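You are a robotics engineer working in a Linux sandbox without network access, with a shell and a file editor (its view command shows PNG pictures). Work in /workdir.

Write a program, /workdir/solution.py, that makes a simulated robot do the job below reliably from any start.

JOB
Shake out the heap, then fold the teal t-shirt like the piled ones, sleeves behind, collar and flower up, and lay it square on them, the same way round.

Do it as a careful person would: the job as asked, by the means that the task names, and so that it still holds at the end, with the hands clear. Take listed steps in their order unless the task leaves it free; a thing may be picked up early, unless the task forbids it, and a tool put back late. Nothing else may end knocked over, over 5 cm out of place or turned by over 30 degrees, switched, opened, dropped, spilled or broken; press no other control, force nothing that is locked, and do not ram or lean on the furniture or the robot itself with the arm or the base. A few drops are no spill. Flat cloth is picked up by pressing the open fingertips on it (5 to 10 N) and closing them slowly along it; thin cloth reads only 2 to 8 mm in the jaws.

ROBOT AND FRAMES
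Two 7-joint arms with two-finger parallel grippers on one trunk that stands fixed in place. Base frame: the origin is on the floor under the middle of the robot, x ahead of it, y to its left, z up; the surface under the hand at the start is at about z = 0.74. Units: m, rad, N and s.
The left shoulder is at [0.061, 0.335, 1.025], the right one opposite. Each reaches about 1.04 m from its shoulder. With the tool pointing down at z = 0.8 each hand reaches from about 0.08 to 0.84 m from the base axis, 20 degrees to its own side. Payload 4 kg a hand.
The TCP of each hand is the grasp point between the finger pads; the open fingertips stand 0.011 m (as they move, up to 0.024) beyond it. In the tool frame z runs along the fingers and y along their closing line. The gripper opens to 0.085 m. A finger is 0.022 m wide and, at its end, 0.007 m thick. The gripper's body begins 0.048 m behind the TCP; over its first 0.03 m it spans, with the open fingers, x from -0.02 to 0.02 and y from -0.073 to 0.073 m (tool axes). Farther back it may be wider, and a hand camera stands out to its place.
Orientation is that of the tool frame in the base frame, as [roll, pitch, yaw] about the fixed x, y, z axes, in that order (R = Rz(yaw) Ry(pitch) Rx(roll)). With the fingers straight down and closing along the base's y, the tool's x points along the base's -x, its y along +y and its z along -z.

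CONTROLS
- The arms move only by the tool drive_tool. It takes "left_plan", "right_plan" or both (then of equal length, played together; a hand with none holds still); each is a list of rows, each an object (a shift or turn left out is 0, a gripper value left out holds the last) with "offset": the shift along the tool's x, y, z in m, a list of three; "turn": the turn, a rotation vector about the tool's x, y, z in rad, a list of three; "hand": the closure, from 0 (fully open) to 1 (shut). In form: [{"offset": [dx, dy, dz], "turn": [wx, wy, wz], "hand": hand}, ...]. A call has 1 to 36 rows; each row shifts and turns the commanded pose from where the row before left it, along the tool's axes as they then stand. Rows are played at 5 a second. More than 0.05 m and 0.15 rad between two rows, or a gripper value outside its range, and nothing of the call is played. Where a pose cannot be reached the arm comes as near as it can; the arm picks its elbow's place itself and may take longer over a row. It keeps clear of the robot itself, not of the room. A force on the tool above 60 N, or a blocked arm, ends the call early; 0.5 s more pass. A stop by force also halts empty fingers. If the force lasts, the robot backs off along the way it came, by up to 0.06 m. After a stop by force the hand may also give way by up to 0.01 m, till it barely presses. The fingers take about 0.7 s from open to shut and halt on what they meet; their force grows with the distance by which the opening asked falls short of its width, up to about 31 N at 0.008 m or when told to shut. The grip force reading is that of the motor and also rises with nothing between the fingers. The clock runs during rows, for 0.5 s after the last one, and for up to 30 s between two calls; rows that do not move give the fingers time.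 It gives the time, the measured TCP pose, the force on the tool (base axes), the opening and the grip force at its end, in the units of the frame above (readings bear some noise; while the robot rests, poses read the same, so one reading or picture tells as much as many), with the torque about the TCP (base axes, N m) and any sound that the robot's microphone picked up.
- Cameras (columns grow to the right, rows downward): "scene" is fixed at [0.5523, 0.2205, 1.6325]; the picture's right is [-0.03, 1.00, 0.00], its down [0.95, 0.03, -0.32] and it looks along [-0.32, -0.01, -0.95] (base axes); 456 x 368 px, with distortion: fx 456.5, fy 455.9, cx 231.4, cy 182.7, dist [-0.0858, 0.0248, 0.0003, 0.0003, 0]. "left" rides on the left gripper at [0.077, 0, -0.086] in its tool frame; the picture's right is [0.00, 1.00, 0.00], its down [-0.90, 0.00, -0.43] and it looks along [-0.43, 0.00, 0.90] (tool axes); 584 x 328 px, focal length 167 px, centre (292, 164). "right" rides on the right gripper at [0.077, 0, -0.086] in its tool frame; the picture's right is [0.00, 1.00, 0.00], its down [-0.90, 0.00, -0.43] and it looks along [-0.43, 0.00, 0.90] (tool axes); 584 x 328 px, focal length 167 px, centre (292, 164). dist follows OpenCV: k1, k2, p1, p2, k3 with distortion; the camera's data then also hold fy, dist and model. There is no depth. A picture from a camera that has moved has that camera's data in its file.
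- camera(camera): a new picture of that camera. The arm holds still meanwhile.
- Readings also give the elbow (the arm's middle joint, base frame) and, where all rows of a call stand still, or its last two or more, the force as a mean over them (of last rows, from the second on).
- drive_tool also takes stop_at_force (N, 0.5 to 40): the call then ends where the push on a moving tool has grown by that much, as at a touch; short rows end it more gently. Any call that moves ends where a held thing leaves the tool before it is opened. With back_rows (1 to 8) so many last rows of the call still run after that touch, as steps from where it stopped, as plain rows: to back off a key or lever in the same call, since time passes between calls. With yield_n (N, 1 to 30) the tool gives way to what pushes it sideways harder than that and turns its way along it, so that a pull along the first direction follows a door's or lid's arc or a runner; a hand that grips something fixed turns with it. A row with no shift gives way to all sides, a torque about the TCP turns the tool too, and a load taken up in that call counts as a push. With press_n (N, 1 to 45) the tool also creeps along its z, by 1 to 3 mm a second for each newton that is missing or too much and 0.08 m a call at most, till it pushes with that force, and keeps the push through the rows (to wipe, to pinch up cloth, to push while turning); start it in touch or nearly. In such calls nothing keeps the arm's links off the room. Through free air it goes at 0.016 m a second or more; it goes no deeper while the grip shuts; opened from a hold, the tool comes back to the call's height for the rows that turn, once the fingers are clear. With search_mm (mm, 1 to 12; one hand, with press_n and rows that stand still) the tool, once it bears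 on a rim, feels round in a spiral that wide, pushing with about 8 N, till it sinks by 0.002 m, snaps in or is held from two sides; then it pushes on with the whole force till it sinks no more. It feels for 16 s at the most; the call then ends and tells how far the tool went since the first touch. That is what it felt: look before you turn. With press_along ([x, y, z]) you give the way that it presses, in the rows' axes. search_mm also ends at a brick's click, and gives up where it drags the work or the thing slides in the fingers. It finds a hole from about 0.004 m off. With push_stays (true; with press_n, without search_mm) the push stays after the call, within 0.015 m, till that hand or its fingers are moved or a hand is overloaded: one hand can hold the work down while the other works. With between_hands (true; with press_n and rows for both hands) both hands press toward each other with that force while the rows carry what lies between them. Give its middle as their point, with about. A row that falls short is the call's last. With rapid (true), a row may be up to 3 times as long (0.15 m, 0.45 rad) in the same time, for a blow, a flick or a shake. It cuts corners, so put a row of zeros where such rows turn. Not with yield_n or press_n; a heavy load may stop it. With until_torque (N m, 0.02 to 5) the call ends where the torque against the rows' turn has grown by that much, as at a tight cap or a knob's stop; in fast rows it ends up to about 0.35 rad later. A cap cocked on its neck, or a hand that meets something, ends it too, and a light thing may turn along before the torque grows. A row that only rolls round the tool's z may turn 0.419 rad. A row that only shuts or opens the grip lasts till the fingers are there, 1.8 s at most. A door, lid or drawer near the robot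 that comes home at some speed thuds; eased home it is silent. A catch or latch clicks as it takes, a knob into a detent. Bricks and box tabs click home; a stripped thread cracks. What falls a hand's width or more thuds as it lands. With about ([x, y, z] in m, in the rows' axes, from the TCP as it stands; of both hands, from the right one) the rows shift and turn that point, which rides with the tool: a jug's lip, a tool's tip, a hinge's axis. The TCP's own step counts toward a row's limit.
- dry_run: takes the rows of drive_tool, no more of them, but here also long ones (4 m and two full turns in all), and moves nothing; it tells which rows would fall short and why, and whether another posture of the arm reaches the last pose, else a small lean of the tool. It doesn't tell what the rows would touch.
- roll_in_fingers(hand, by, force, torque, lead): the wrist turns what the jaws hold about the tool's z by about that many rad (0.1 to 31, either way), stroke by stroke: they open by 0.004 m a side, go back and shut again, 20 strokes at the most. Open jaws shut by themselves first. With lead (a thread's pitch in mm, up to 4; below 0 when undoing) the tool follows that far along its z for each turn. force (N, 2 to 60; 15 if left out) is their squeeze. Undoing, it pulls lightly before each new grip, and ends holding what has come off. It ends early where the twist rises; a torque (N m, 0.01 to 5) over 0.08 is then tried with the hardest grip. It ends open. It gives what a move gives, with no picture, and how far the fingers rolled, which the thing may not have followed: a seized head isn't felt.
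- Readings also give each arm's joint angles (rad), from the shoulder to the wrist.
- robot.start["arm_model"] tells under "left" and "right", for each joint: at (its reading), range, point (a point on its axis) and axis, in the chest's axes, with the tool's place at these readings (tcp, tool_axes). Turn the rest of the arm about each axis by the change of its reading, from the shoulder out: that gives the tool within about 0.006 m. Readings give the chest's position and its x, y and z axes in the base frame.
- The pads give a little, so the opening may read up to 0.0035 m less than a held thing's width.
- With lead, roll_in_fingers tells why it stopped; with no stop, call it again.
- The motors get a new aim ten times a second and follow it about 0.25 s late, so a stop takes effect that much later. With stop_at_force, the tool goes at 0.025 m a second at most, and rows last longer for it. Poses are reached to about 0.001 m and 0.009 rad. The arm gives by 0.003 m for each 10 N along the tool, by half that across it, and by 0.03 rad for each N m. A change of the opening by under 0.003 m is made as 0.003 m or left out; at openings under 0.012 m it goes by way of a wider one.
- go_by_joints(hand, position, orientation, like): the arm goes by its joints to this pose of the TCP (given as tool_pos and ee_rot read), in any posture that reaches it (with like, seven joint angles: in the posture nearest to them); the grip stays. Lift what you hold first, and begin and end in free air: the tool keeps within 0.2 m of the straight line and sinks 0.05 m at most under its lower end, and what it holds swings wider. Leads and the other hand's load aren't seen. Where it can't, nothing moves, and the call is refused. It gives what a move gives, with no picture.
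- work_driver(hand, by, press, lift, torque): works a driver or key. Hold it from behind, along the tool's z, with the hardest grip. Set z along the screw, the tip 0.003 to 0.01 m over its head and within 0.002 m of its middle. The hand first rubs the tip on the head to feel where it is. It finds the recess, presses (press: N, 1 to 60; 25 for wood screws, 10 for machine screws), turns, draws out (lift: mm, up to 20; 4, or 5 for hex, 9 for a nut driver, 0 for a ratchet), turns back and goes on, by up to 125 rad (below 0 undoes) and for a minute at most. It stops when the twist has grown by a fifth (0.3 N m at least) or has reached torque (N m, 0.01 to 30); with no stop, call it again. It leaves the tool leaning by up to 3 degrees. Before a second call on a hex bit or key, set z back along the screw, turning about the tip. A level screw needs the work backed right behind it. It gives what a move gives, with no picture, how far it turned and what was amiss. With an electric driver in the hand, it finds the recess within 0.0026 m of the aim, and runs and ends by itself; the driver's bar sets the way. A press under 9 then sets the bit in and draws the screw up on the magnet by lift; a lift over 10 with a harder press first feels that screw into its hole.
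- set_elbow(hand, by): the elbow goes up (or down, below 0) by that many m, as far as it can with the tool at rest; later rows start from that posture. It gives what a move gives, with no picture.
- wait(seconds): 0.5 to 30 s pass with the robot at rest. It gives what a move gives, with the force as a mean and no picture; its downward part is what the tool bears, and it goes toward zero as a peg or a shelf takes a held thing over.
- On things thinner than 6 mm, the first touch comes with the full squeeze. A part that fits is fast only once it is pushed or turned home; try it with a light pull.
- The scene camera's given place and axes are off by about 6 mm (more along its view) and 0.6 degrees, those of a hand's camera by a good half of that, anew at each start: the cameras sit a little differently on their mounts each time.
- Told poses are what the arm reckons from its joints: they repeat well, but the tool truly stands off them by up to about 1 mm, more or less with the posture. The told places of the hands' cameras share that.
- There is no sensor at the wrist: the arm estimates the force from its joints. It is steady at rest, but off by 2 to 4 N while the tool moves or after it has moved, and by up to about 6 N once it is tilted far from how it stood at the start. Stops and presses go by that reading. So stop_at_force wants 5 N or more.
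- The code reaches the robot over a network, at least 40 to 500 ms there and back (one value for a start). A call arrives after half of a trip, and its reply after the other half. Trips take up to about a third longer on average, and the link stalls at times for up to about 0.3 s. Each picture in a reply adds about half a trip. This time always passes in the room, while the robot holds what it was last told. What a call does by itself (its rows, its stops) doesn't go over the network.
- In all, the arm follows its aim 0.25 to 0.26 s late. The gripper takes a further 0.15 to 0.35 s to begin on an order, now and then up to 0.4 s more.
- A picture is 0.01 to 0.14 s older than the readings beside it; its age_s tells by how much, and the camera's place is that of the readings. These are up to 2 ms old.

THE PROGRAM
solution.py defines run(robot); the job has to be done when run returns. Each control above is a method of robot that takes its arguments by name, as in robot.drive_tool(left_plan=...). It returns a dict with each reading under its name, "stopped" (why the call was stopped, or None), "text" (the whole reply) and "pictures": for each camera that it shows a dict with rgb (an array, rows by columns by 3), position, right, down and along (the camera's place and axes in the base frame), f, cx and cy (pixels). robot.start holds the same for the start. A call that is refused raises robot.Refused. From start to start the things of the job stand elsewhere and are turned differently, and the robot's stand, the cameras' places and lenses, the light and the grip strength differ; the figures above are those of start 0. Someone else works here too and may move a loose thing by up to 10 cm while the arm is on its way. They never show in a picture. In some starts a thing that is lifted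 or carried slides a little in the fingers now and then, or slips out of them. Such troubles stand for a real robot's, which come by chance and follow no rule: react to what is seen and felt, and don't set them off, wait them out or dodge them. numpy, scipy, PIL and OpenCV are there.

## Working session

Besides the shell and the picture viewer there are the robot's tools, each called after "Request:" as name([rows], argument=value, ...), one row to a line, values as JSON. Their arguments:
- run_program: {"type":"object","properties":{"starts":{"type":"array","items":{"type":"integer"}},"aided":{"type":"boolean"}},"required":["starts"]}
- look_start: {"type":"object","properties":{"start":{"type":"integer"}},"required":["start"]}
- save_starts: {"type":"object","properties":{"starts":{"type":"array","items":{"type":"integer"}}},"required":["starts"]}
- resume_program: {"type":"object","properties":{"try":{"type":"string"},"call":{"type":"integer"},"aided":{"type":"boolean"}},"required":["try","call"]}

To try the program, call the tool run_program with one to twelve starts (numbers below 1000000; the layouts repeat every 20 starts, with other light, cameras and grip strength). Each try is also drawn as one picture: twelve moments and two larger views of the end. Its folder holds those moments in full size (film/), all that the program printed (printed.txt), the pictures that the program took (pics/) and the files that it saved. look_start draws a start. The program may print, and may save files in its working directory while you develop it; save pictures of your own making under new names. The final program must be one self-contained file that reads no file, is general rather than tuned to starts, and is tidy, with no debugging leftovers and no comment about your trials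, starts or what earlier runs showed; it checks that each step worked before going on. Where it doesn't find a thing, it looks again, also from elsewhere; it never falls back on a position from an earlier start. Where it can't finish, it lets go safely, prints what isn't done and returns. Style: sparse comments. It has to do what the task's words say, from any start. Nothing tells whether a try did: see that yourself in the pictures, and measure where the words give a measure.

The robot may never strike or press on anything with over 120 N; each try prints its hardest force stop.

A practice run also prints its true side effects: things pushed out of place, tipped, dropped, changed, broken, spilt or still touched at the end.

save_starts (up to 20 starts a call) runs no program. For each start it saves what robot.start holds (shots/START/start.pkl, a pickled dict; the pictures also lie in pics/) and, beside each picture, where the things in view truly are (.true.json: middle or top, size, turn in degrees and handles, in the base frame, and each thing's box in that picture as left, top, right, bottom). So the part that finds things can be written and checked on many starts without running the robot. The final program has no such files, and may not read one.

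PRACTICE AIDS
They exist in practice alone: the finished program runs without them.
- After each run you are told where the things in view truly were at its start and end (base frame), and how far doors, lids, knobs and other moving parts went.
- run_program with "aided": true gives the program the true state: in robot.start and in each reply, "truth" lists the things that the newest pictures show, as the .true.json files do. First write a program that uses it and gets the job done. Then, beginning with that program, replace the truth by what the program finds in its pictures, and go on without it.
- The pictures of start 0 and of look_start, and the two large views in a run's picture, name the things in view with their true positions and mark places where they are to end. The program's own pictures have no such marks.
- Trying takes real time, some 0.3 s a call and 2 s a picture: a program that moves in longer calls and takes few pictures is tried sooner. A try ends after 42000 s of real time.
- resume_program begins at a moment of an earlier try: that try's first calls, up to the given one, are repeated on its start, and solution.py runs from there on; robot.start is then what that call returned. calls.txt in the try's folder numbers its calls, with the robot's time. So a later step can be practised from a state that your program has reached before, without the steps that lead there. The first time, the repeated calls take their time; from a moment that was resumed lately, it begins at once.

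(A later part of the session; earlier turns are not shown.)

View /tmp/a.png

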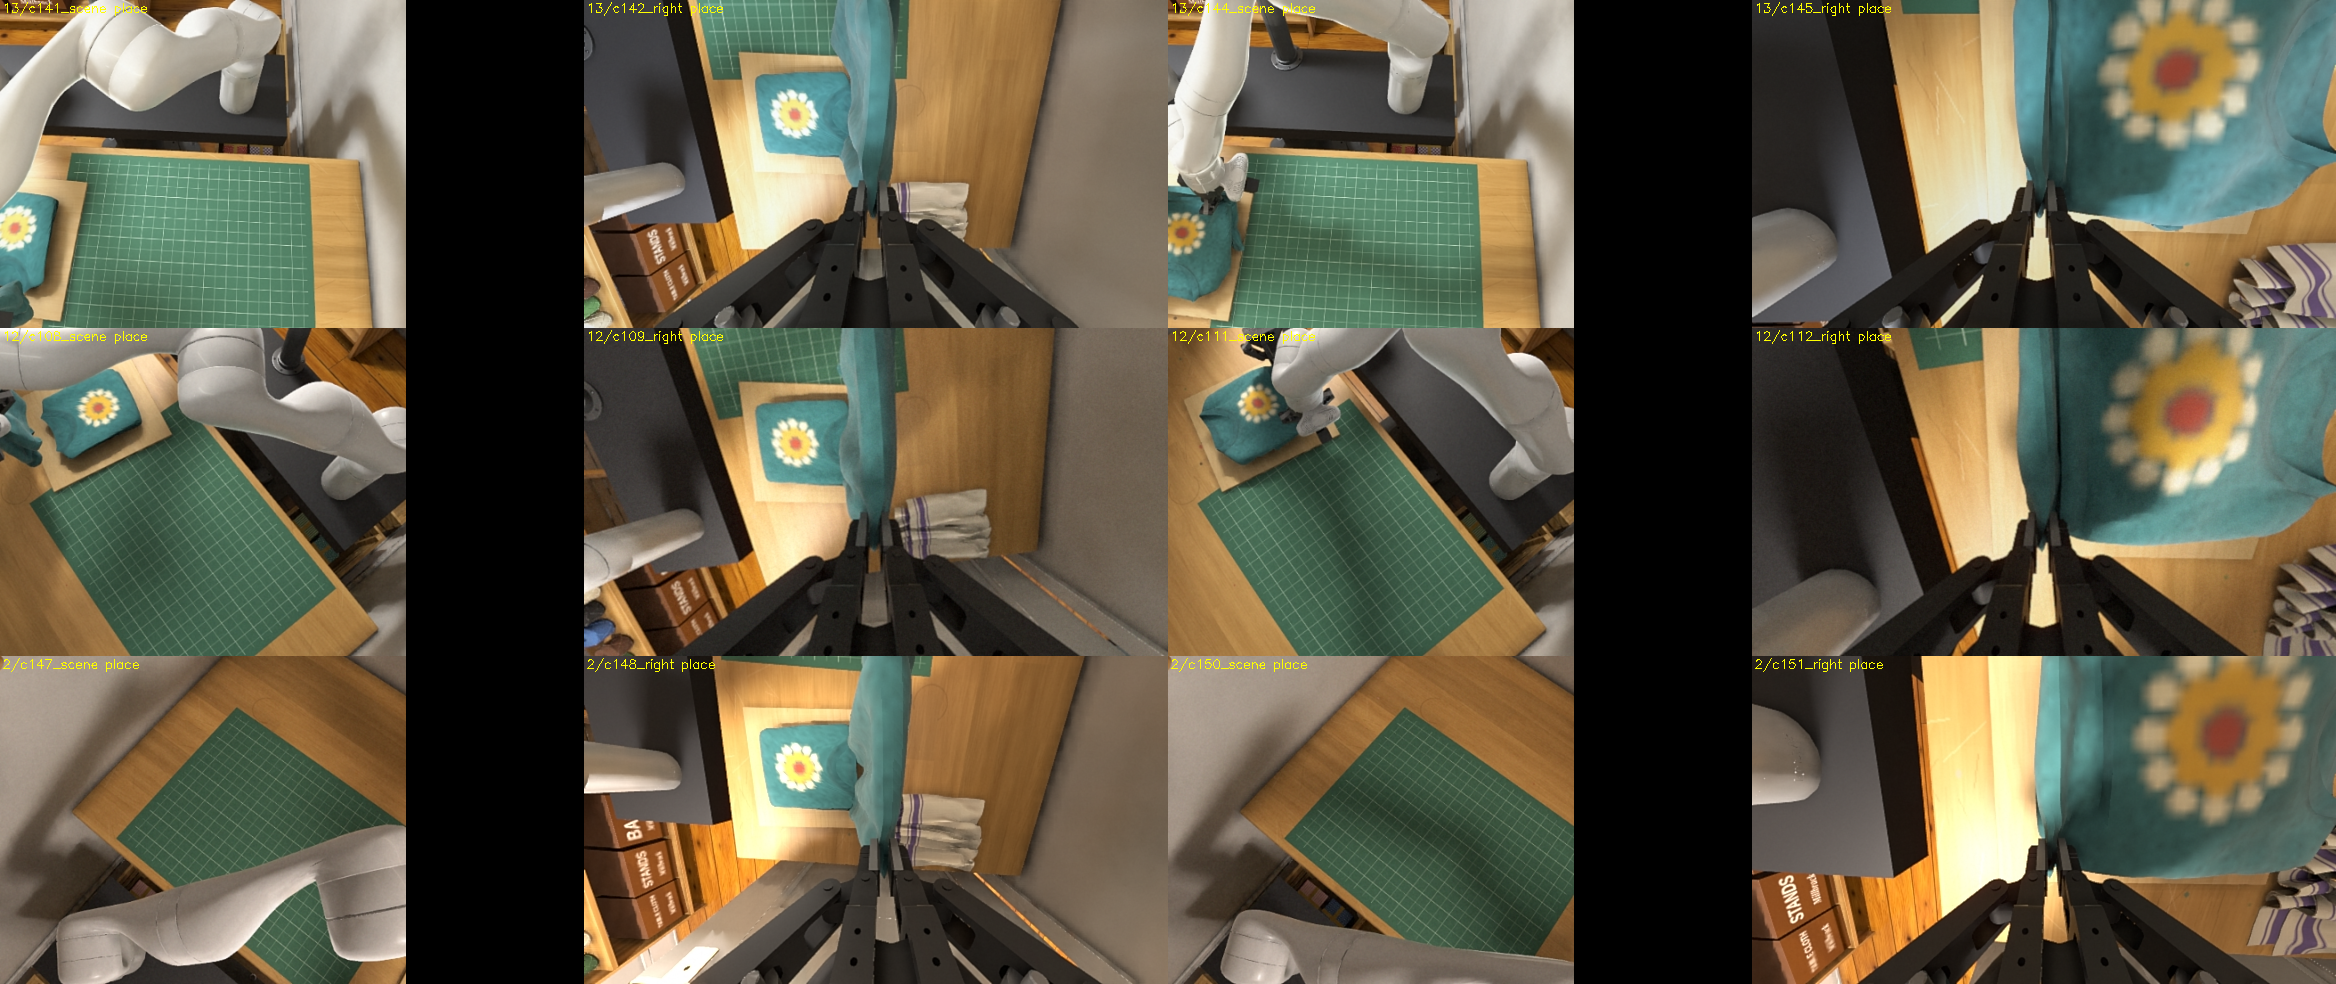

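```bash
cd /workdir/dev && wc -l main.py dbg.py && sed -n 1,420p main.py
```

```text
  973 main.py
   83 dbg.py
 1056 total
"""Shakes out a heaped t-shirt, folds it like the piled ones and lays it on the pile.

The shirt is hung from one tip, then from pairs of corners, until its hem shows. By the hem it is
laid face down; sides and hem are folded onto its back, and it is turned over onto the pile.
"""
from collections import namedtuple

import cv2
import numpy as np
from scipy import ndimage
from scipy.spatial.transform import Rotation as Rot

TABLE = 0.74
HANDS = ("left", "right")
SIDE = {"left": 1, "right": -1}
SHOULDER = {hand: np.array([0.06, 0.333 * side, 1.025]) for hand, side in SIDE.items()}
UPPER_ARM, FOREARM, WRIST = 0.421, 0.314, 0.31
NEAREST, REACH = 0.25, 0.712
FINGERTIP = 0.0243
FULL_OPENING = 0.0852
LEFT_LIMIT = 0.53
BODY_WIDTH, BODY_LENGTH = 0.32, 0.43
FLOWER_FOOT = 0.238
CELL = 0.002
MAP_CORNER = np.array([1.0, 0.68])
MAP_SHAPE = (400, 620)

Pose = namedtuple("Pose", "p facing lean")
Grip = namedtuple("Grip", "xy facing lean")

REST = {"left": Pose(np.array([0.465, 0.29, 1.165]), 0.0, np.array([-0.1, 0.0])),
        "right": Pose(np.array([0.43, -0.08, 1.04]), -0.05, np.array([-0.05, -0.05]))}
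POSTURE = {"left": [0.15, 0.15, 0.05, 1.35, 0.0, 1.55], "right": [0.6, 0.35, 0.0, 1.5, 0.0, 1.15]}


class Setback(Exception):
    """A step did not work; the shirt has to be looked at anew."""


# Geometry

def norm(v):
    return float(np.linalg.norm(v))


def unit(v):
    return np.asarray(v, float) / max(norm(v), 1e-9)


def heading(v):
    return float(np.arctan2(v[1], v[0]))


def toward(angle):
    return np.array([np.cos(angle), np.sin(angle)])


def wrap(angle, period=2 * np.pi):
    return (angle + period / 2) % period - period / 2


def above(xy, height):
    return np.array([xy[0], xy[1], TABLE + height])


class Frame:
    """Axes on the table: the first runs along `angle`, the second to its left."""

    def __init__(self, origin, angle):
        self.origin, self.angle = np.asarray(origin, float), angle
        self.along, self.across = toward(angle), toward(angle + np.pi / 2)

    def local(self, xy):
        return (xy - self.origin) @ self.along, (xy - self.origin) @ self.across

    def world(self, s, t):
        return self.origin + s * self.along + t * self.across


# Pictures

MAP_XY = (MAP_CORNER - CELL * np.moveaxis(np.indices(MAP_SHAPE), 0, -1)).astype(np.float32)


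def to_cell(xy):
    return tuple(np.round((MAP_CORNER - xy) / CELL).astype(int))


def disc(radius):
    size = 2 * int(radius / CELL) + 1
    return cv2.getStructuringElement(cv2.MORPH_ELLIPSE, (size, size))


def project(pic, points):
    d = np.asarray(points, np.float32) - np.asarray(pic["position"], np.float32)
    x, y, z = (d @ np.asarray(pic[k], np.float32) for k in ("right", "down", "along"))
    ahead = z > 1e-3
    x, y = x / np.maximum(z, 1e-3), y / np.maximum(z, 1e-3)
    if pic.get("dist") is not None:
        k1, k2, p1, p2, k3 = (float(k) for k in pic["dist"])
        r2 = np.minimum(x * x + y * y, 1.0)
        gain = 1 + r2 * (k1 + r2 * (k2 + r2 * k3))
        x, y = (x * gain + 2 * p1 * x * y + p2 * (r2 + 2 * x * x),
                y * gain + 2 * p2 * x * y + p1 * (r2 + 2 * y * y))
    u, v = pic["f"] * x + pic["cx"], pic.get("fy", pic["f"]) * y + pic["cy"]
    return np.where(ahead, u, -1e4).astype(np.float32), np.where(ahead, v, -1e4).astype(np.float32)


def to_map(pic, mask, height):
    """A mask of the picture as seen from straight above, if it lies at this height."""
    u, v = project(pic, np.dstack([MAP_XY, np.full(MAP_SHAPE, TABLE + height, np.float32)]))
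    return cv2.remap(mask.astype(np.float32), u, v, cv2.INTER_LINEAR) > 0.5


def chroma(pic):
    light = np.log(cv2.GaussianBlur(pic["rgb"].astype(np.float32), (0, 0), 1.0) + 4)
    return light[..., 2] - light[..., 1], light[..., 1] - light[..., 0]


def mat_colour(pic):
    """The green mat is the colour reference of each camera."""
    blue, green = chroma(pic)
    mat = (green > 0.22) & (pic["rgb"][..., 1] > 50)
    return float(np.percentile(blue[mat], 35)), float(np.median(green[mat]))


def teal(pic, mat):
    blue, green = chroma(pic)
    mask = ((blue - mat[0] > 0.09) & (green - mat[1] > -0.13)).astype(np.uint8)
    return cv2.morphologyEx(mask, cv2.MORPH_OPEN, np.ones((3, 3), np.uint8))


def white(pic, mat):
    blue, green = chroma(pic)
    mask = ((blue - mat[0] > 0.0) & (green - mat[1] < -0.22)).astype(np.uint8)
    return cv2.morphologyEx(mask, cv2.MORPH_OPEN, np.ones((2, 2), np.uint8), anchor=(0, 0))


def blobs(mask, least_area):
    mask = cv2.morphologyEx(mask.astype(np.uint8), cv2.MORPH_CLOSE, np.ones((3, 3), np.uint8))
    count, labels, stats, _ = cv2.connectedComponentsWithStats(mask)
    areas = stats[:, cv2.CC_STAT_AREA] * CELL ** 2
    return [labels == i for i in sorted(range(1, count), key=lambda i: -areas[i]) if areas[i] >= least_area]


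class Patch:
    """A piece of teal cloth on the map."""

    def __init__(self, teal_cells, white_cells=None):
        self.teal, self.white = teal_cells, white_cells
        self.mask = ndimage.binary_fill_holes(teal_cells)
        self.xy = MAP_XY[self.mask].astype(float)
        self.middle = self.xy.mean(0)

    def inward(self, tip):
        return unit(self.xy[np.linalg.norm(self.xy - tip, axis=1) < 0.05].mean(0) - tip)

    def extreme(self, score):
        return self.xy[score > score.max() - 0.003].mean(0)

    def tips(self):
        """What stands out of the bulk, the farthest first."""
        core = cv2.morphologyEx(self.mask.astype(np.uint8), cv2.MORPH_OPEN, disc(0.05))
        out = cv2.distanceTransform(1 - core, cv2.DIST_L2, 5)[self.mask] * CELL
        if not core.any():
            out = np.linalg.norm(self.xy - self.middle, axis=1)
        found = []
        while len(found) < 4 and out.max() >= 0:
            found.append(self.xy[out.argmax()])
            out[np.linalg.norm(self.xy - found[-1], axis=1) < 0.07] = -1
        return found


class Pile(Frame):
    """The top shirt of the pile; its first axis points to the collar."""

    def __init__(self, patch, flower, height):
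        best = None
        for angle in heading(patch.middle - flower) + np.radians(np.arange(-35, 35, 0.5)):
            s, t = Frame(patch.middle, angle).local(patch.xy[::3])
            low = s < np.percentile(s, 75)
            slack = np.ptp(t) * (np.percentile(s, 75) - s.min()) - 3 * CELL ** 2 * low.sum()
            if best is None or slack < best[0]:
                best = slack, angle
        frame = Frame(patch.middle, best[1])
        s, t = frame.local(patch.xy)
        super().__init__(frame.world((s.min() + s.max()) / 2, (t.min() + t.max()) / 2), best[1])
        self.length, self.width, self.height, self.flower = np.ptp(s) + 0.014, np.ptp(t) + 0.01, height, flower

    def corners(self, margin=0.0):
        return np.array([self.world(i * (self.length / 2 + margin), j * (self.width / 2 + margin))
                         for i in (-1, 1) for j in (-1, 1)])

    def near(self, xy, margin):
        s, t = self.local(xy)
        return abs(s) < self.length / 2 + margin and abs(t) < self.width / 2 + margin

    def blank(self, pic, mask):
        u, v = project(pic, [above(xy, z) for xy in self.corners(0.015) for z in (0.0, self.height)])
        if u.min() > -5e3:
            cv2.fillConvexPoly(mask, cv2.convexHull(np.c_[u, v].astype(np.int32)), 0)
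        return mask


def flowered(cells):
    """Flat, squarish teal things with a whole flower on them, each with the flower's place."""
    found = []
    for blob in blobs(cells, 0.012):
        patch = Patch(blob)
        holes = blobs(patch.mask & ~patch.teal, 0.004)
        size = cv2.minAreaRect(patch.xy.astype(np.float32))[1]
        if holes and 0.82 * size[0] * size[1] < len(patch.xy) * CELL ** 2 < 0.085:
            found.append((patch, MAP_XY[holes[0]].mean(0).astype(float)))
    return found


class Body(Frame):
    """Cloth with a square end, such as the hem; the first axis runs from that end up its middle."""

    def __init__(self, patch, angles, depth=0.16):
        xy = patch.xy[::3]

        def fit(angle):
            s, t = Frame((0, 0), angle).local(xy)
            hem = np.partition(s, 150)[150] - 150 * 3 * CELL ** 2 / BODY_WIDTH
            zone = (s < hem + depth)
            low, high = np.percentile(t[zone], [5, 95])
            low, high = low - (high - low) / 18, high + (high - low) / 18
            inside = (zone & (s > hem) & (t > low) & (t < high)).sum()
            return inside / (zone.sum() + depth * (high - low) / (3 * CELL ** 2) - inside), angle, hem, low, high

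        coarse = max(fit(angle) for angle in angles)[1]
        self.match, angle, hem, low, high = max(fit(coarse + d) for d in np.radians(np.arange(-3, 3.1, 0.5)))
        self.patch, self.width = patch, high - low
        self.set_axes(Frame((0, 0), angle).world(hem, (low + high) / 2), angle)
        if self.length > 0.15:
            last = min(0.22, self.length - 0.05) if self.width > 0.22 else self.length - 0.07
            slope, offset = (self.side_line(1, last) + self.side_line(-1, last)) / 2
            self.set_axes(self.world(0, offset), angle + slope)

    def set_axes(self, origin, angle):
        super().__init__(origin, angle)
        self.s, self.t = self.local(self.patch.xy)
        self.length = np.max(self.s, initial=0.0, where=np.abs(self.t) < 0.08)

    def side_at(self, s, side):
        return side * np.max(side * self.t, initial=0.0, where=np.abs(self.s - s) < 0.008)

    def side_line(self, side, last):
        stations = np.arange(0.04, last, 0.01)
        return np.polyfit(stations, [self.side_at(s, side) for s in stations], 1)

    def widths(self, last):
        return np.array([self.side_at(s, 1) - self.side_at(s, -1) for s in np.arange(0.03, last, 0.01)])

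    def hem_at(self, t):
        return np.min(self.s, initial=0.1, where=np.abs(self.t - t) < 0.008)

    def corner(self, side):
        return self.patch.extreme(np.where(self.s < 0.12, side * self.t - self.s, -1.0))

    def shows_hem(self):
        return self.match > 0.945 and 0.9 < self.width / BODY_WIDTH < 1.07

    def face_up(self, collar_on_top=False):
        """With the collar end flapped back on top, petals on that fold are those of a face-down shirt."""
        s, t = self.local(MAP_XY[self.patch.white])
        petals = s[(np.abs(t) < 0.07) & (s > 0.17) & (s < self.length + 0.004)]
        log("petals", len(petals), petals.min() if len(petals) else 0, petals.max() if len(petals) else 0, self.length, collar_on_top)
        if not collar_on_top or self.length > 0.38:
            return len(petals) > 100
        if (petals > self.length - 0.02).sum() < 8:
            return True
        return self.length > 0.31 and petals.min() < FLOWER_FOOT + 0.015


# Arms

def lean_turn(lean):
    return Rot.from_rotvec([-lean[1], lean[0], 0.0])


def tool_axes(pose):
    """Fingers down, camera on the side `facing`, the wrist leaning by the vector `lean`."""
    return (lean_turn(pose.lean) * Rot.from_euler("z", pose.facing)).as_matrix() @ np.diag([1.0, -1.0, -1.0])


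def azimuth(hand, xy):
    return heading(np.asarray(xy)[:2] - SHOULDER[hand][:2])


def tool_up(lean):
    return np.append(np.sin(norm(lean)) * unit(lean), np.cos(norm(lean)))


def stance(hand, p, lean):
    """The wrist's distance from the shoulder, and how far the tool bends down from the forearm."""
    way = p + WRIST * tool_up(lean) - SHOULDER[hand]
    span = norm(way)
    cosine = (FOREARM ** 2 + span ** 2 - UPPER_ARM ** 2) / (2 * FOREARM * span)
    slope = np.arcsin(way[2] / span) - np.arccos(np.clip(cosine, -1, 1))
    return span, slope + np.pi / 2 + np.dot(lean, unit(way[:2]))


def too_far(hand, p, lean, reach=REACH, most_bend=1.95):
    span, bend = stance(hand, p, lean)
    return span > reach or bend > most_bend


def too_near(hand, p, lean):
    span, bend = stance(hand, p, lean)
    return span < NEAREST or bend < 0.12


def by_wall(p, lean):
    """Whether the wrist comes near the wall or, higher up, its peg rail."""
    wrist = p + WRIST * tool_up(lean)
    return wrist[1] > 0.45 + 1.2 * max(0.0, 1.17 - wrist[2])


def reachable(hand, pose, *limits):
    """The pose, leaning as little more as the arm needs to get there."""
    lean, nudge = np.asarray(pose.lean, float), 0.02 * toward(azimuth(hand, pose.p))
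    while too_far(hand, pose.p, lean, *limits) and norm(lean - nudge) < 1.6:
        lean = lean - nudge
    while too_near(hand, pose.p, lean) and norm(lean + nudge) < 1.6:
        lean = lean + nudge
    while by_wall(pose.p, lean) and lean[1] > -0.8:
        lean = lean - (0.0, 0.01)
    return pose._replace(lean=lean)


def easy_lean(hand, p):
    return reachable(hand, Pose(p, 0.0, np.zeros(2)), 0.69 if p[2] > TABLE + 0.15 else REACH, 1.8).lean


def easy_facing(hand, xy, angle):
    """Of the two equal ways to set the jaws, the one nearer the middle of the wrist's range."""
    return azimuth(hand, xy) + wrap(angle - azimuth(hand, xy), np.pi)


def plan_grip(hand, xy, facing, lean=(0.0, 0.0)):
    """The grip nearest the wished one that the arm reaches with both fingertips on the table."""
    if xy[1] > LEFT_LIMIT + 0.03:
        raise Setback("the cloth lies too near the wall")
    wished = float(np.dot(lean, toward(facing)))
    options = [(abs(tilt - wished) + abs(swing), facing + swing, tilt)
               for swing in np.arange(-15, 16) * 0.1 for tilt in wished + np.arange(-16, 17) * 0.05]
    for _, angle, tilt in sorted(options):
        if not any(test(hand, above(xy, FINGERTIP), tilt * toward(angle)) for test in (too_far, too_near)):
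            return Grip(np.asarray(xy, float), angle, tilt * toward(angle))
    raise Setback(f"the {hand} hand cannot reach the cloth")


def line_angle(left, right):
    """Heading from the right hand to the left, which never points to the right."""
    return np.pi / 2 + wrap(heading(left - right) - np.pi / 2)


def between(start, end, part, paired):
    if part == 0:
        return start
    poses = {hand: Pose(*(a + (b - a) * part for a, b in zip(start[hand], end[hand]))) for hand in start}
    if paired and len(poses) == 2:
        ends = [(line_angle(at["left"].p, at["right"].p), norm((at["left"].p - at["right"].p)[:2])) for at in (start, end)]
        angle, span = (a + (b - a) * part for a, b in zip(*ends))
        middle = (poses["left"].p + poses["right"].p)[:2] / 2
        for hand, side in SIDE.items():
            poses[hand].p[:2] = middle + side * span / 2 * toward(angle)
    return {hand: reachable(hand, pose) for hand, pose in poses.items()}


class Arms:
    def __init__(self, robot):
        self.robot, self.state, self.pose = robot, robot.start, {}
        for hand in HANDS:
            self.read_pose(hand)

    def read_pose(self, hand):
        p = np.array(self.state[hand + "_tool_pos"], float)
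        axes = Rot.from_euler("xyz", self.state[hand + "_ee_rot"]).as_matrix()
        lean = unit(-axes[:2, 2]) * np.arccos(np.clip(-axes[2, 2], -1, 1))
        near = azimuth(hand, p) - SIDE[hand] * self.state[hand + "_joint angles"][6]
        if hand in self.pose:
            near = self.pose[hand].facing
        self.pose[hand] = Pose(p, near + wrap(heading(lean_turn(lean).inv().apply(axes[:, 0])) - near), lean)

    def holds(self, hand):
        return 0.0012 < self.state[hand + "_gripper_width"] < 0.03

    def call(self, control, **arguments):
        try:
            self.state = getattr(self.robot, control)(**arguments)
        except self.robot.Refused as refusal:
            for hand in HANDS:
                self.read_pose(hand)
            raise Setback(f"a move was refused: {refusal}")
        return not self.state["stopped"]

    def go_by_joints(self, hand, pose):
        """Takes up the home posture with the wrist rolled to the pose; rows would swing the elbow out."""
        rpy = Rot.from_matrix(tool_axes(pose)).as_euler("xyz")
        like = POSTURE[hand] + [SIDE[hand] * (azimuth(hand, pose.p) - pose.facing)]
        self.call("go_by_joints", hand=hand, position=pose.p.tolist(), orientation=rpy.tolist(), like=like)
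        self.pose[hand] = pose
        self.read_pose(hand)

    def play(self, rows, **options):
        """rows: for each row, hand -> (pose, opening or None). True if all of them were played."""
        for first in range(0, len(rows), 36):
            plans, rapid = {}, False
            for row in rows[first:first + 36]:
                for hand, (pose, opening) in row.items():
                    axes = tool_axes(self.pose[hand])
                    offset = axes.T @ (pose.p - self.pose[hand].p)
                    turn = Rot.from_matrix(axes.T @ tool_axes(pose)).as_rotvec()
                    entry = {"offset": offset.tolist(), "turn": turn.tolist()}
                    if opening is not None:
                        entry["hand"] = float(np.clip(1 - opening / FULL_OPENING, 0, 1))
                    plans.setdefault(hand + "_plan", []).append(entry)
```

```bash
cd /workdir/dev && sed -n 420,900p main.py
```

```text
                    plans.setdefault(hand + "_plan", []).append(entry)
                    rapid = rapid or norm(offset) > 0.0499 or norm(turn) > 0.1499
                    self.pose[hand] = pose
            done = self.call("drive_tool", **plans, **options, **({"rapid": True} if rapid else {}))
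            for hand in rows[0]:
                if not done or "press_n" in options or norm(self.state[hand + "_tool_pos"] - self.pose[hand].p) > 0.015:
                    self.read_pose(hand)
            if not done:
                return False
        return True

    def move(self, *legs, turn=0.24, paired=False, **options):
        """Each leg maps hands to a dict of p, facing, lean, opening, step (metres a row) and rows (at least).

        Paired hands swing round their common middle, so their distance changes evenly.
        """
        if self.state["left_elbow"][1] > 0.445:
            self.call("set_elbow", hand="left", by=0.04)
        now = {hand: self.pose[hand] for hand in HANDS if any(hand in leg for leg in legs)}
        rows = []
        for leg in legs:
            goal = dict(now)
            for hand, way in leg.items():
                p = np.asarray(way.get("p", now[hand].p), float)
                lean = way.get("lean", easy_lean(hand, p) if "p" in way else now[hand].lean)
                goal[hand] = reachable(hand, Pose(p, way.get("facing", now[hand].facing), lean))
            step = min(way.get("step", 0.07) for way in leg.values())
            for count in range(max(way.get("rows", 1) for way in leg.values()), 200):
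                path = [between(now, goal, k / count, paired) for k in range(count + 1)]
                if all(norm(b[hand].p - a[hand].p) <= step + 1e-6 and
                       np.hypot(b[hand].facing - a[hand].facing, norm(b[hand].lean - a[hand].lean)) <= turn
                       for a, b in zip(path, path[1:]) for hand in now):
                    break
            rows += [{hand: (pose, leg.get(hand, {}).get("opening")) for hand, pose in poses.items()}
                     for poses in path[1:]]
            now = goal
        return self.play(rows, **options)

    def line(self):
        """Middle, heading from the right hand to the left, and distance of the two hands."""
        left, right = self.pose["left"].p, self.pose["right"].p
        return (left + right)[:2] / 2, line_angle(left, right), norm(left - right)


class Hold:
    """Both hands on a level line, each keeping its facing relative to that line."""

    def __init__(self, arms, spread=None, snap=np.pi):
        _, self.angle, self.span = arms.line()
        self.twist = {hand: snap * round((arms.pose[hand].facing - self.angle) / snap) for hand in HANDS}
        self.spread = spread

    def at(self, xy, height, angle=None, **more):
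        self.angle = self.angle if angle is None else angle
        leg = {}
        for hand, side in SIDE.items():
            out = side * toward(self.angle)
            leg[hand] = dict(p=above(xy + out * self.span / 2, height), facing=self.angle + self.twist[hand], **more)
            if self.spread is not None:
                leg[hand]["lean"] = self.spread * out
        return leg


def line_grips(spots, end_spots, end_angle, spread=0.0, skew=0.0):
    """Grips that close across the line between the hands and keep the wrists in range until the end."""
    angle = line_angle(spots["left"], spots["right"])
    grips = {}
    for hand, side in SIDE.items():
        rolls = np.array([angle - azimuth(hand, spots[hand]), end_angle - azimuth(hand, end_spots[hand])]) + side * skew
        twist = side * skew + (-np.pi if rolls.max() > 2.8 else 0.0)
        grips[hand] = plan_grip(hand, spots[hand], angle + twist, side * spread * toward(angle))
    return grips


# The job

JAWS = 0.046
INSET = 0.016
PATIENCE = 1100.0


class Job:
    def __init__(self, robot):
        self.robot, self.arms = robot, Arms(robot)
        self.mat, self.pile, self.patch = {}, None, None
        self.held_edge, self.shakes, self.over_pile = None, 0, False

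    def expect(self, good, trouble):
        if not good:
            log("check failed", trouble)
        if not good and CHECK and self.arms.state["time_s"] < PATIENCE - 250:
            raise Setback(trouble)

    # Looking

    def look(self, camera):
        pic = self.robot.camera(camera=camera)["pictures"][camera]
        if camera not in self.mat:
            self.mat[camera] = mat_colour(pic)
        return pic, teal(pic, self.mat[camera])

    def get_ready(self):
        arms = self.arms
        for hand in ("right", "left"):
            if abs(arms.pose[hand].facing - azimuth(hand, arms.pose[hand].p)) > 2.0:
                arms.go_by_joints(hand, REST[hand])
        self.rest()
        for hand in HANDS:
            self.look(hand)

    def rest(self):
        """Takes both hands up and away, and keeps the elbows from wandering toward the wall."""
        arms = self.arms
        rise = {hand: dict(p=np.append(pose.p[:2], max(pose.p[2], TABLE + 0.14)), lean=pose.lean)
                for hand, pose in arms.pose.items()}
        home = {hand: dict(p=REST[hand].p, lean=REST[hand].lean, opening=FULL_OPENING,
                           facing=np.clip(REST[hand].facing, pose.facing - 0.7, pose.facing + 0.7))
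                for hand, pose in arms.pose.items()}
        arms.move(rise, home, paired=True)
        for hand, slack in (("left", 0.4), ("right", 0.8)):
            pose, shoulder = arms.pose[hand], arms.state[hand + "_joint angles"][0]
            if (abs(shoulder - POSTURE[hand][0]) > slack or abs(pose.facing - REST[hand].facing) > 0.05
                    or norm(pose.p - REST[hand].p) > 0.02):
                arms.go_by_joints(hand, REST[hand])

    def flower_near(self, xy, height):
        pic, mask = self.look("right")
        found = flowered(to_map(pic, mask, height))
        return (pic, *min(found, key=lambda f: norm(f[1] - xy))) if found else None

    def look_over(self, xy, height):
        self.arms.move({"right": dict(p=above(xy - (0.07, 0.0), 0.30), facing=0.0, lean=(-0.3, 0.0))})
        return self.flower_near(xy, height)

    def find_pile(self):
        """The pile's height comes from two views of its flower, its outline from straight above."""
        height = 0.05
        for y in (-0.08, -0.35, 0.1):
            first = self.look_over(np.array([0.44, y]), height)
            if first is None:
                continue
            second = self.look_over(first[2] + (0.0, -0.2 if y > first[2][1] else 0.2), height)
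            if second is None:
                continue
            slopes = [(flower - np.array(pic["position"])[:2]) / (pic["position"][2] - TABLE - height)
                      for pic, _, flower in (first, second)]
            gap = slopes[0] - slopes[1]
            measured = height + float((first[2] - second[2]) @ gap / (gap @ gap))
            if 0.01 < measured < 0.12 and self.measure_pile(second[1].middle, measured):
                return
        raise Setback("the pile was not found")

    def measure_pile(self, xy, height):
        top = self.look_over(xy, height)
        if top is not None:
            self.pile = Pile(top[1], top[2], height)
            log("pile", self.pile.origin, np.degrees(self.pile.angle), self.pile.length, self.pile.width, height)
        return top is not None

    def survey(self, height=0.006):
        """Finds the shirt from the resting hands; a pile that has been moved is measured again first."""
        self.rest()
        seen = self.flower_near(self.pile.flower, self.pile.height)
        log("pile seen", seen and seen[2] - self.pile.flower)
        if seen and not self.over_pile and 0.025 < norm(seen[2] - self.pile.flower) < 0.15:
            self.measure_pile(seen[1].middle, self.pile.height)
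            self.rest()
        for camera in HANDS:
            pic, mask = self.look(camera)
            found = blobs(to_map(pic, self.pile.blank(pic, mask), height), 0.008)
            if found:
                self.patch = Patch(found[0], to_map(pic, white(pic, self.mat[camera]), height))
                return self.patch
        raise Setback("the shirt was not found")

    def drift(self, hand, xy):
        """How far the cloth round xy lies from where it was seen before, by a look from close by."""
        pic, mask = self.look(hand)
        now = ndimage.binary_fill_holes(to_map(pic, self.pile.blank(pic, mask), 0.006))
        (i, j), half, most = to_cell(xy), 20, 6
        before, now = (np.pad(m, half + most).astype(np.float32) for m in (self.patch.mask, now))
        window = before[i + most:i + most + 2 * half + 1, j + most:j + most + 2 * half + 1]
        size = 2 * (half + most) + 1
        misfit = cv2.matchTemplate(now[i:i + size, j:j + size], window, cv2.TM_SQDIFF) / window.size
        shifts = np.moveaxis(np.indices(misfit.shape), 0, -1) - most
        best = np.unravel_index((misfit + 0.0006 * (shifts ** 2).sum(2)).argmin(), misfit.shape)
        log("drift", hand, -CELL * shifts[best], float(misfit[best]))
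        if misfit[best] > 0.2:
            raise Setback("the shirt has moved")
        return -CELL * shifts[best]

    # Handling

    def press_shut(self, hands, jaws):
        self.arms.play([{hand: (self.arms.pose[hand], opening) for hand in hands}
                        for opening in (None, None, None, None, 0.6 * jaws, 0.0)], press_n=7)

    def pinch(self, grips, jaws=None, layers=1):
        """Presses the open fingertips on the cloth and closes them along it."""
        arms, jaws = self.arms, jaws or JAWS

        def over(height, **more):
            return {hand: dict(p=above(grip.xy, height + 0.011 * np.sin(norm(grip.lean))) + FINGERTIP * tool_up(grip.lean),
                               facing=grip.facing, lean=grip.lean, **more) for hand, grip in todo.items()}

        for hand, grip in grips.items():
            if norm(arms.pose[hand].p - REST[hand].p) < 0.02 and grip.facing < REST[hand].facing - 0.7:
                arms.go_by_joints(hand, REST[hand]._replace(facing=grip.facing))
        todo = grips
        arms.move(over(0.11, opening=jaws), paired=True)
        grips = todo = {hand: grip._replace(xy=grip.xy + self.drift(hand, grip.xy)) for hand, grip in grips.items()}
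        on_board = any(self.pile.near(grip.xy, 0.08) for grip in grips.values())
        thick = LAYER * (layers - 1)
        for feel in (on_board, True, True):
            if feel:
                if any(arms.state[hand + "_gripper_width"] < jaws - 0.005 for hand in todo):
                    arms.move(over(0.02 + thick), over(0.02 + thick, opening=jaws + 0.012))
                arms.move(over(thick, step=0.02), stop_at_force=6)
                self.press_shut(todo, jaws)
            else:
                arms.move(over(0.012 + thick, step=0.04),
                          *(over(height + thick, opening=part * jaws) for height, part in CLOSING))
            todo = {hand: grip for hand, grip in todo.items() if not arms.holds(hand)}
            if not todo:
                return grips
        raise Setback("the cloth could not be pinched")

    def carry(self, *legs, hands=HANDS, **options):
        done = self.arms.move(*legs, **{"paired": hands == HANDS, **options})
        if not all(self.arms.holds(hand) for hand in hands):
            raise Setback("the cloth slipped out")
        if not done and "stop_at_force" not in options:
            raise Setback("a move was stopped")

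    def let_go(self, opening=0.036):
        """Opens the jaws a little and backs out along the fingers."""
        arms = self.arms

        def back(distance, **more):
            return {hand: dict(p=pose.p - distance * tool_axes(pose)[:, 2], lean=pose.lean, **more)
                    for hand, pose in arms.pose.items()}

        arms.move(back(0.0, opening=opening), back(0.06, step=0.03))

    def put_down(self):
        """Lowers whatever still hangs in a hand onto the middle of the mat, and opens both."""
        arms = self.arms
        self.held_edge = None
        holding = [hand for hand in HANDS if arms.holds(hand)]
        if holding and (self.over_pile or arms.pose[holding[0]].p[2] > TABLE + 0.1):
            hand = holding[0]
            spots = {"left": (0.50, 0.30), "right": (0.44, -0.02)} if hand == "left" else \
                {"left": (0.46, 0.44), "right": (0.50, 0.16)}
            rise = {h: dict(p=np.append(pose.p[:2], max(pose.p[2], TABLE + 0.3)), opening=None if h == hand else 0.06)
                    for h, pose in arms.pose.items()}
            arms.move(rise, {h: dict(p=above(xy, 0.46)) for h, xy in spots.items()}, paired=True)
            arms.move({hand: dict(p=above(np.add(spots[hand], (-0.04, 0.0)), 0.12))})
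        self.let_go(FULL_OPENING)

    def fetch(self, xy, height):
        """The right hand brings the shirt back to the mat from the pile or from beside it."""
        grip = plan_grip("right", xy, azimuth("right", xy))
        self.arms.move({"right": dict(p=above(xy, 0.18), facing=grip.facing, lean=grip.lean, opening=0.056)})
        self.arms.move({"right": dict(p=above(xy, height + FINGERTIP), lean=grip.lean, step=0.02)}, stop_at_force=6)
        self.press_shut(["right"], 0.056)
        self.carry({"right": dict(p=above(xy, 0.35))}, hands=["right"])
        self.put_down()

    def stretch(self, hold, xy, height):
        slack = hold.span
        hold.span = min(slack + 0.3, 0.60)
        self.carry(hold.at(xy, height, step=0.005), turn=0.1, stop_at_force=5)
        hold.span = max(self.arms.line()[2] - 0.018, slack - 0.01)
        log("stretched", slack, hold.span)

    def tip_grip(self, hand, tip):
        inward = self.patch.inward(tip)
        return plan_grip(hand, tip + 0.022 * inward, easy_facing(hand, tip, heading(inward)))

    # Unfolding

    def free_side(self):
        """The y from which on the table is clear of the pile and its board."""
        return max(self.pile.corners()[:, 1].max() + 0.10, 0.02)

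    def shake_out(self):
        """The left hand shakes the shirt by one tip and lays it out; the right takes the far end."""
        arms = self.arms
        tips = [tip for tip in self.patch.tips() if 0.1 < tip[1] < LEFT_LIMIT]
        if not tips and self.patch.middle[1] < 0.25:
            self.fetch(self.patch.extreme(-np.linalg.norm(self.patch.xy - self.patch.middle, axis=1)), 0.0)
            return
        tips = tips or [self.patch.extreme(-self.patch.xy[:, 1])]
        grip = self.pinch({"left": self.tip_grip("left", tips[self.shakes % len(tips)])}, 0.056)["left"]
        self.shakes += 1
        start, end = np.array([0.43, self.free_side() + 0.04]), np.array([0.69, 0.49])
        way = unit(end - start)
        shakes = [{"left": dict(p=above(start + (0.05, 0.08) + 0.065 * sign * way, 0.57), step=0.14)}
                  for sign in (1, -1, 1, -1)]
        self.carry({"left": dict(p=above(grip.xy, 0.25)), "right": dict(p=np.array([0.40, -0.2, 1.04]))},
                   {"left": dict(p=above(start + (0.05, 0.08), 0.57), facing=heading(way))}, *shakes,
                   {"left": dict(p=above(start, 0.52))}, hands=["left"])
        self.carry({"left": dict(p=above(start + 0.25 * way, 0.24)), "right": dict(facing=heading(way))},
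                   {"left": dict(p=above(end, 0.12), step=0.06),
                    "right": dict(p=above(start + 0.08 * way, 0.29), lean=-0.3 * way, opening=0.056)}, hands=["left"])
        pic, mask = self.look("right")
        found = blobs(to_map(pic, self.pile.blank(pic, mask), 0.006), 0.004)
        if not found:
            raise Setback("the shirt's far end was not found")
        self.patch = Patch(found[0])
        tip = self.patch.extreme(np.linalg.norm(self.patch.xy - end, axis=1) * (self.patch.xy @ way < end @ way))
        self.pinch({"right": self.tip_grip("right", tip)}, 0.056)
        self.spread()

    def spread(self):
        """Stretches and shakes what both hands hold, and draws it out on the table toward the robot."""
        hold, middle = Hold(self.arms), self.arms.line()[0]
        hold.span -= 0.02
        spot = np.array([0.60, 0.19])
        self.carry(hold.at(middle, 0.2), hold.at(spot, 0.44, np.pi / 2))
        self.stretch(hold, spot, 0.44)
        y = min(self.free_side() - 0.02 + hold.span / 2, LEFT_LIMIT - hold.span / 2)
        aloft = min(y, 0.45 - hold.span / 2)
        flick = [hold.at(np.array([x, aloft]), z, step=0.12) for x, z in ((0.66, 0.47), (0.56, 0.44), (0.70, 0.42))]
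        self.carry(*flick, hold.at(np.array([0.70, (aloft + y) / 2]), 0.34, step=0.06),
                   hold.at(np.array([0.42, y]), 0.07, step=0.06), hold.at(np.array([0.30, y]), 0.035, step=0.04))
        self.held_edge = Frame(self.arms.line()[0], 0.0)
        self.let_go(0.05)

    def next_corners(self):
        """Takes the corner that trailed farthest, and the end of the held edge opposite it."""
        patch, frame = self.patch, self.held_edge
        s, t = frame.local(patch.xy)
        deep = patch.extreme(np.where(s > 0.6 * s.max(), s + 0.3 * np.abs(t), 0.0))
        side = -np.sign(frame.local(deep)[1])
        end = patch.extreme(side * t - 0.3 * s)
        tips = (end, deep) if side > 0 else (deep, end)
        self.pinch({hand: self.tip_grip(hand, tip) for hand, tip in zip(HANDS, tips)}, 0.056)
        self.spread()

    def lay_by_hem(self, body, face_up):
        """Hangs the shirt from its hem and lays it face down, the hem toward the pile."""
        spots = []
        for side in (1, -1):
            t = body.local(body.corner(side))[1] - side * CORNER[1]
            spots.append(body.world(body.hem_at(t) + CORNER[0], t))
        first_is_left = abs(wrap(heading(spots[0] - spots[1]) - 1.1)) < np.pi / 2
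        spots = dict(zip(HANDS, spots if first_is_left else spots[::-1]))
        left_far = first_is_left == face_up
        angle = 0.1 if left_far else np.pi
        log("hem", "face up" if face_up else "face down", "left far" if left_far else "left near")
        if abs(line_angle(spots["left"], spots["right"]) - angle) > 2.3:
            self.pinch(line_grips(spots, spots, np.pi / 2))
            self.spread()
            return
        hem = self.free_side() + 0.02 * face_up
        frame = Frame((0.53, hem if left_far else max(hem, 0.09)), np.pi / 2 + wrap(angle, np.pi))
        ends = {hand: frame.origin + side * 0.13 * toward(angle) for hand, side in SIDE.items()}
        self.pinch(line_grips(spots, ends, angle, skew=SKEW * (1 if first_is_left else -1)), HEM_JAWS)
        hold, middle = Hold(self.arms, snap=np.pi / 4 if SKEW else np.pi), self.arms.line()[0]
        spot = np.array([0.53, 0.22])
        self.carry(hold.at(middle + 0.06 * body.along, 0.14), hold.at(spot, 0.47, np.clip(np.pi / 2, hold.angle - 0.4, hold.angle + 0.4)))
        self.stretch(hold, spot, 0.47)
        run = min(0.47, (LEFT_LIMIT - 0.02 if left_far else 0.455) - frame.origin[1])
        self.carry(hold.at(frame.world(run, 0), 0.44, angle, rows=11))
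        legs = [hold.at(frame.world(s, 0), z, step=step)
                for s, z, step in ((run - 0.02, 0.38, 0.05), (0.07, 0.06, 0.06), (INSET, RELEASE if face_up else 0.03, 0.03))]
        for hand, way in legs[-1].items():
            way["lean"] = plan_grip(hand, way["p"][:2], way["facing"]).lean
        if not left_far:
            for leg, aside in zip(legs, (0.0, 0.25, 0.25)):
                leg["left"]["lean"] = np.array([-0.12, aside])
        self.carry(*legs)
        self.held_edge = frame
        if face_up and SWEEP:
            self.smooth_hem(-frame.along)
        self.let_go(OPEN)

    def smooth_hem(self, way):
        """Opens the jaws and strokes out the lip that their pinch has left on the hem."""
        def low(distance, **more):
            leg = {}
            for hand, pose in self.arms.pose.items():
                x, y, z = np.abs(tool_axes(pose)[2])
                height = 0.023 * z + 0.023 * y + 0.011 * x + SWEEP
                leg[hand] = dict(p=above(pose.p[:2] + distance * way, height), lean=pose.lean, **more)
            return leg

        self.arms.move(low(0.0), low(0.0, opening=0.036), low(0.05, step=0.017))

    def lies_ready(self, body, lays):
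        least = 0.955 if lays < 3 else 0.92
        log("ready?", body.length, body.widths(0.22).min(), np.ptp(body.widths(0.22)))
        return (body.length > least * BODY_LENGTH and body.widths(0.22).min() > (least - 0.02) * BODY_WIDTH
                and abs(wrap(body.angle - np.pi / 2)) < 0.3 and 0.45 < body.world(0.2, 0)[0] < 0.57
                and body.origin[1] > self.free_side() - 0.05)

    def flatten(self):
        """Lays the shirt out time and again, until it lies flat and face down with its hem toward the pile."""
        pairs = lays = 0
        while self.arms.state["time_s"] < PATIENCE:
            body = Body(self.survey(), np.radians(np.arange(0, 360, 3)))
            log("body", body.match, body.width, body.length, np.degrees(body.angle), body.origin)
            if self.shakes and body.shows_hem() and lays < 6:
                face_up = body.face_up(self.held_edge is not None and self.held_edge.local(body.origin)[0] > 0.15)
                if not face_up and self.lies_ready(body, lays):
                    return body
                lays += 1
                self.lay_by_hem(body, face_up)
            elif self.held_edge is not None and not lays and pairs < 3:
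                pairs += 1
                self.next_corners()
            else:
                pairs = lays = 0
                self.shake_out()
        raise Setback("the shirt could not be laid flat")

    # Folding

    def fold_over(self, grips, shifts, roll, rise=0.33):
        """Carries each grip by its shift in a flat arc, tipping the wrist the same way."""
        start = {hand: self.arms.pose[hand] for hand in grips}
        legs = []
        for angle in np.linspace(0, np.pi, 9)[1:]:
            part = (1 - np.cos(angle)) / 2
            legs.append({hand: dict(p=above(pose.p[:2] + part * shifts[hand], FINGERTIP + 0.018 * angle / np.pi
                                            + rise * norm(shifts[hand]) * np.sin(angle)),
                                    lean=pose.lean + roll * unit(shifts[hand]) * angle / np.pi, step=0.04)
                         for hand, pose in start.items()})
        self.carry(*legs, turn=0.14, paired=False)
        self.let_go(0.03)

    def fold_side(self, body, side, line, short):
        """Folds sleeve and side over a line, given as slope and offset beside the body's axis."""
        sleeve = body.local(body.patch.extreme(np.where(body.s > 0.2, side * body.t + 0.2 * body.s, -1.0)))
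        hem = body.hem_at(body.side_at(0.04, side) - side * 0.025) + 0.022
        places = {"left": (sleeve[0], sleeve[1] - side * 0.026), "right": (hem, body.side_at(hem, side) - side * INSET)}
        grips, shifts = {}, {}
        for hand, (s, t) in places.items():
            xy = body.world(s, t)
            grips[hand] = plan_grip(hand, xy, easy_facing(hand, xy, body.angle))
            shifts[hand] = (2 * (np.polyval(line, s) - t) + side * short[hand]) * body.across
        log("side", side, places, shifts)
        self.fold_over(self.pinch(grips), shifts, ROLL)

    def end_grips(self, body, end_spots, end_angle):
        """Grips across the square end of a face-down strip, the left hand on the far side."""
        offset = max(body.width / 2 - 0.022, 0.063)
        spots = {hand: body.world(body.hem_at(-side * offset) + INSET, -side * offset) for hand, side in SIDE.items()}
        return line_grips(spots, end_spots or spots, end_angle, 0.22)

    def folded(self, body):
        body = Body(self.survey(0.012), body.angle + np.radians(np.arange(-9, 10, 3)))
        log("folded", body.match, body.width, body.length, np.degrees(body.angle), body.origin, body.widths(body.length - 0.02)[::3])
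        return body

    def fold(self, body):
        pile = self.pile
        self.fold_side(body, -1, (0.0, -pile.width / 2), SHORT[0])
        whole, body = body, self.folded(body)
        self.expect(abs(body.width - (whole.width + pile.width) / 2) < 0.025, "the first side is folded badly")
        self.fold_side(body, 1, body.side_line(-1, body.length - 0.07) + (0.0, pile.width), SHORT[1])
        body = self.folded(body)
        self.expect(np.abs(body.widths(body.length - 0.06) - pile.width).max() < 0.025, "the sides are folded badly")
        shift = (2 * (body.length - pile.length - INSET) - HEM_SHORT) * body.along
        self.fold_over(self.pinch(self.end_grips(body, None, body.angle - np.pi / 2), layers=2),
                       {hand: shift for hand in HANDS}, 0.0)
        packet = self.folded(body)
        self.expect(abs(packet.length - pile.length) < 0.022 and np.ptp(packet.t) < pile.width + 0.025,
                    "the hem is folded badly")
        return packet

    def place(self, packet):
        """Hangs the packet from its fold and lays it on the pile, turning it over, the collar first."""
        if not self.measure_pile(self.pile.origin, self.pile.height):
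            self.find_pile()
        self.rest()
        pile = self.pile
        angle = pile.angle + np.pi / 2
        ends = {hand: pile.world(0, side * 0.07) for hand, side in SIDE.items()}
        self.pinch(self.end_grips(packet, ends, angle), layers=4)
```

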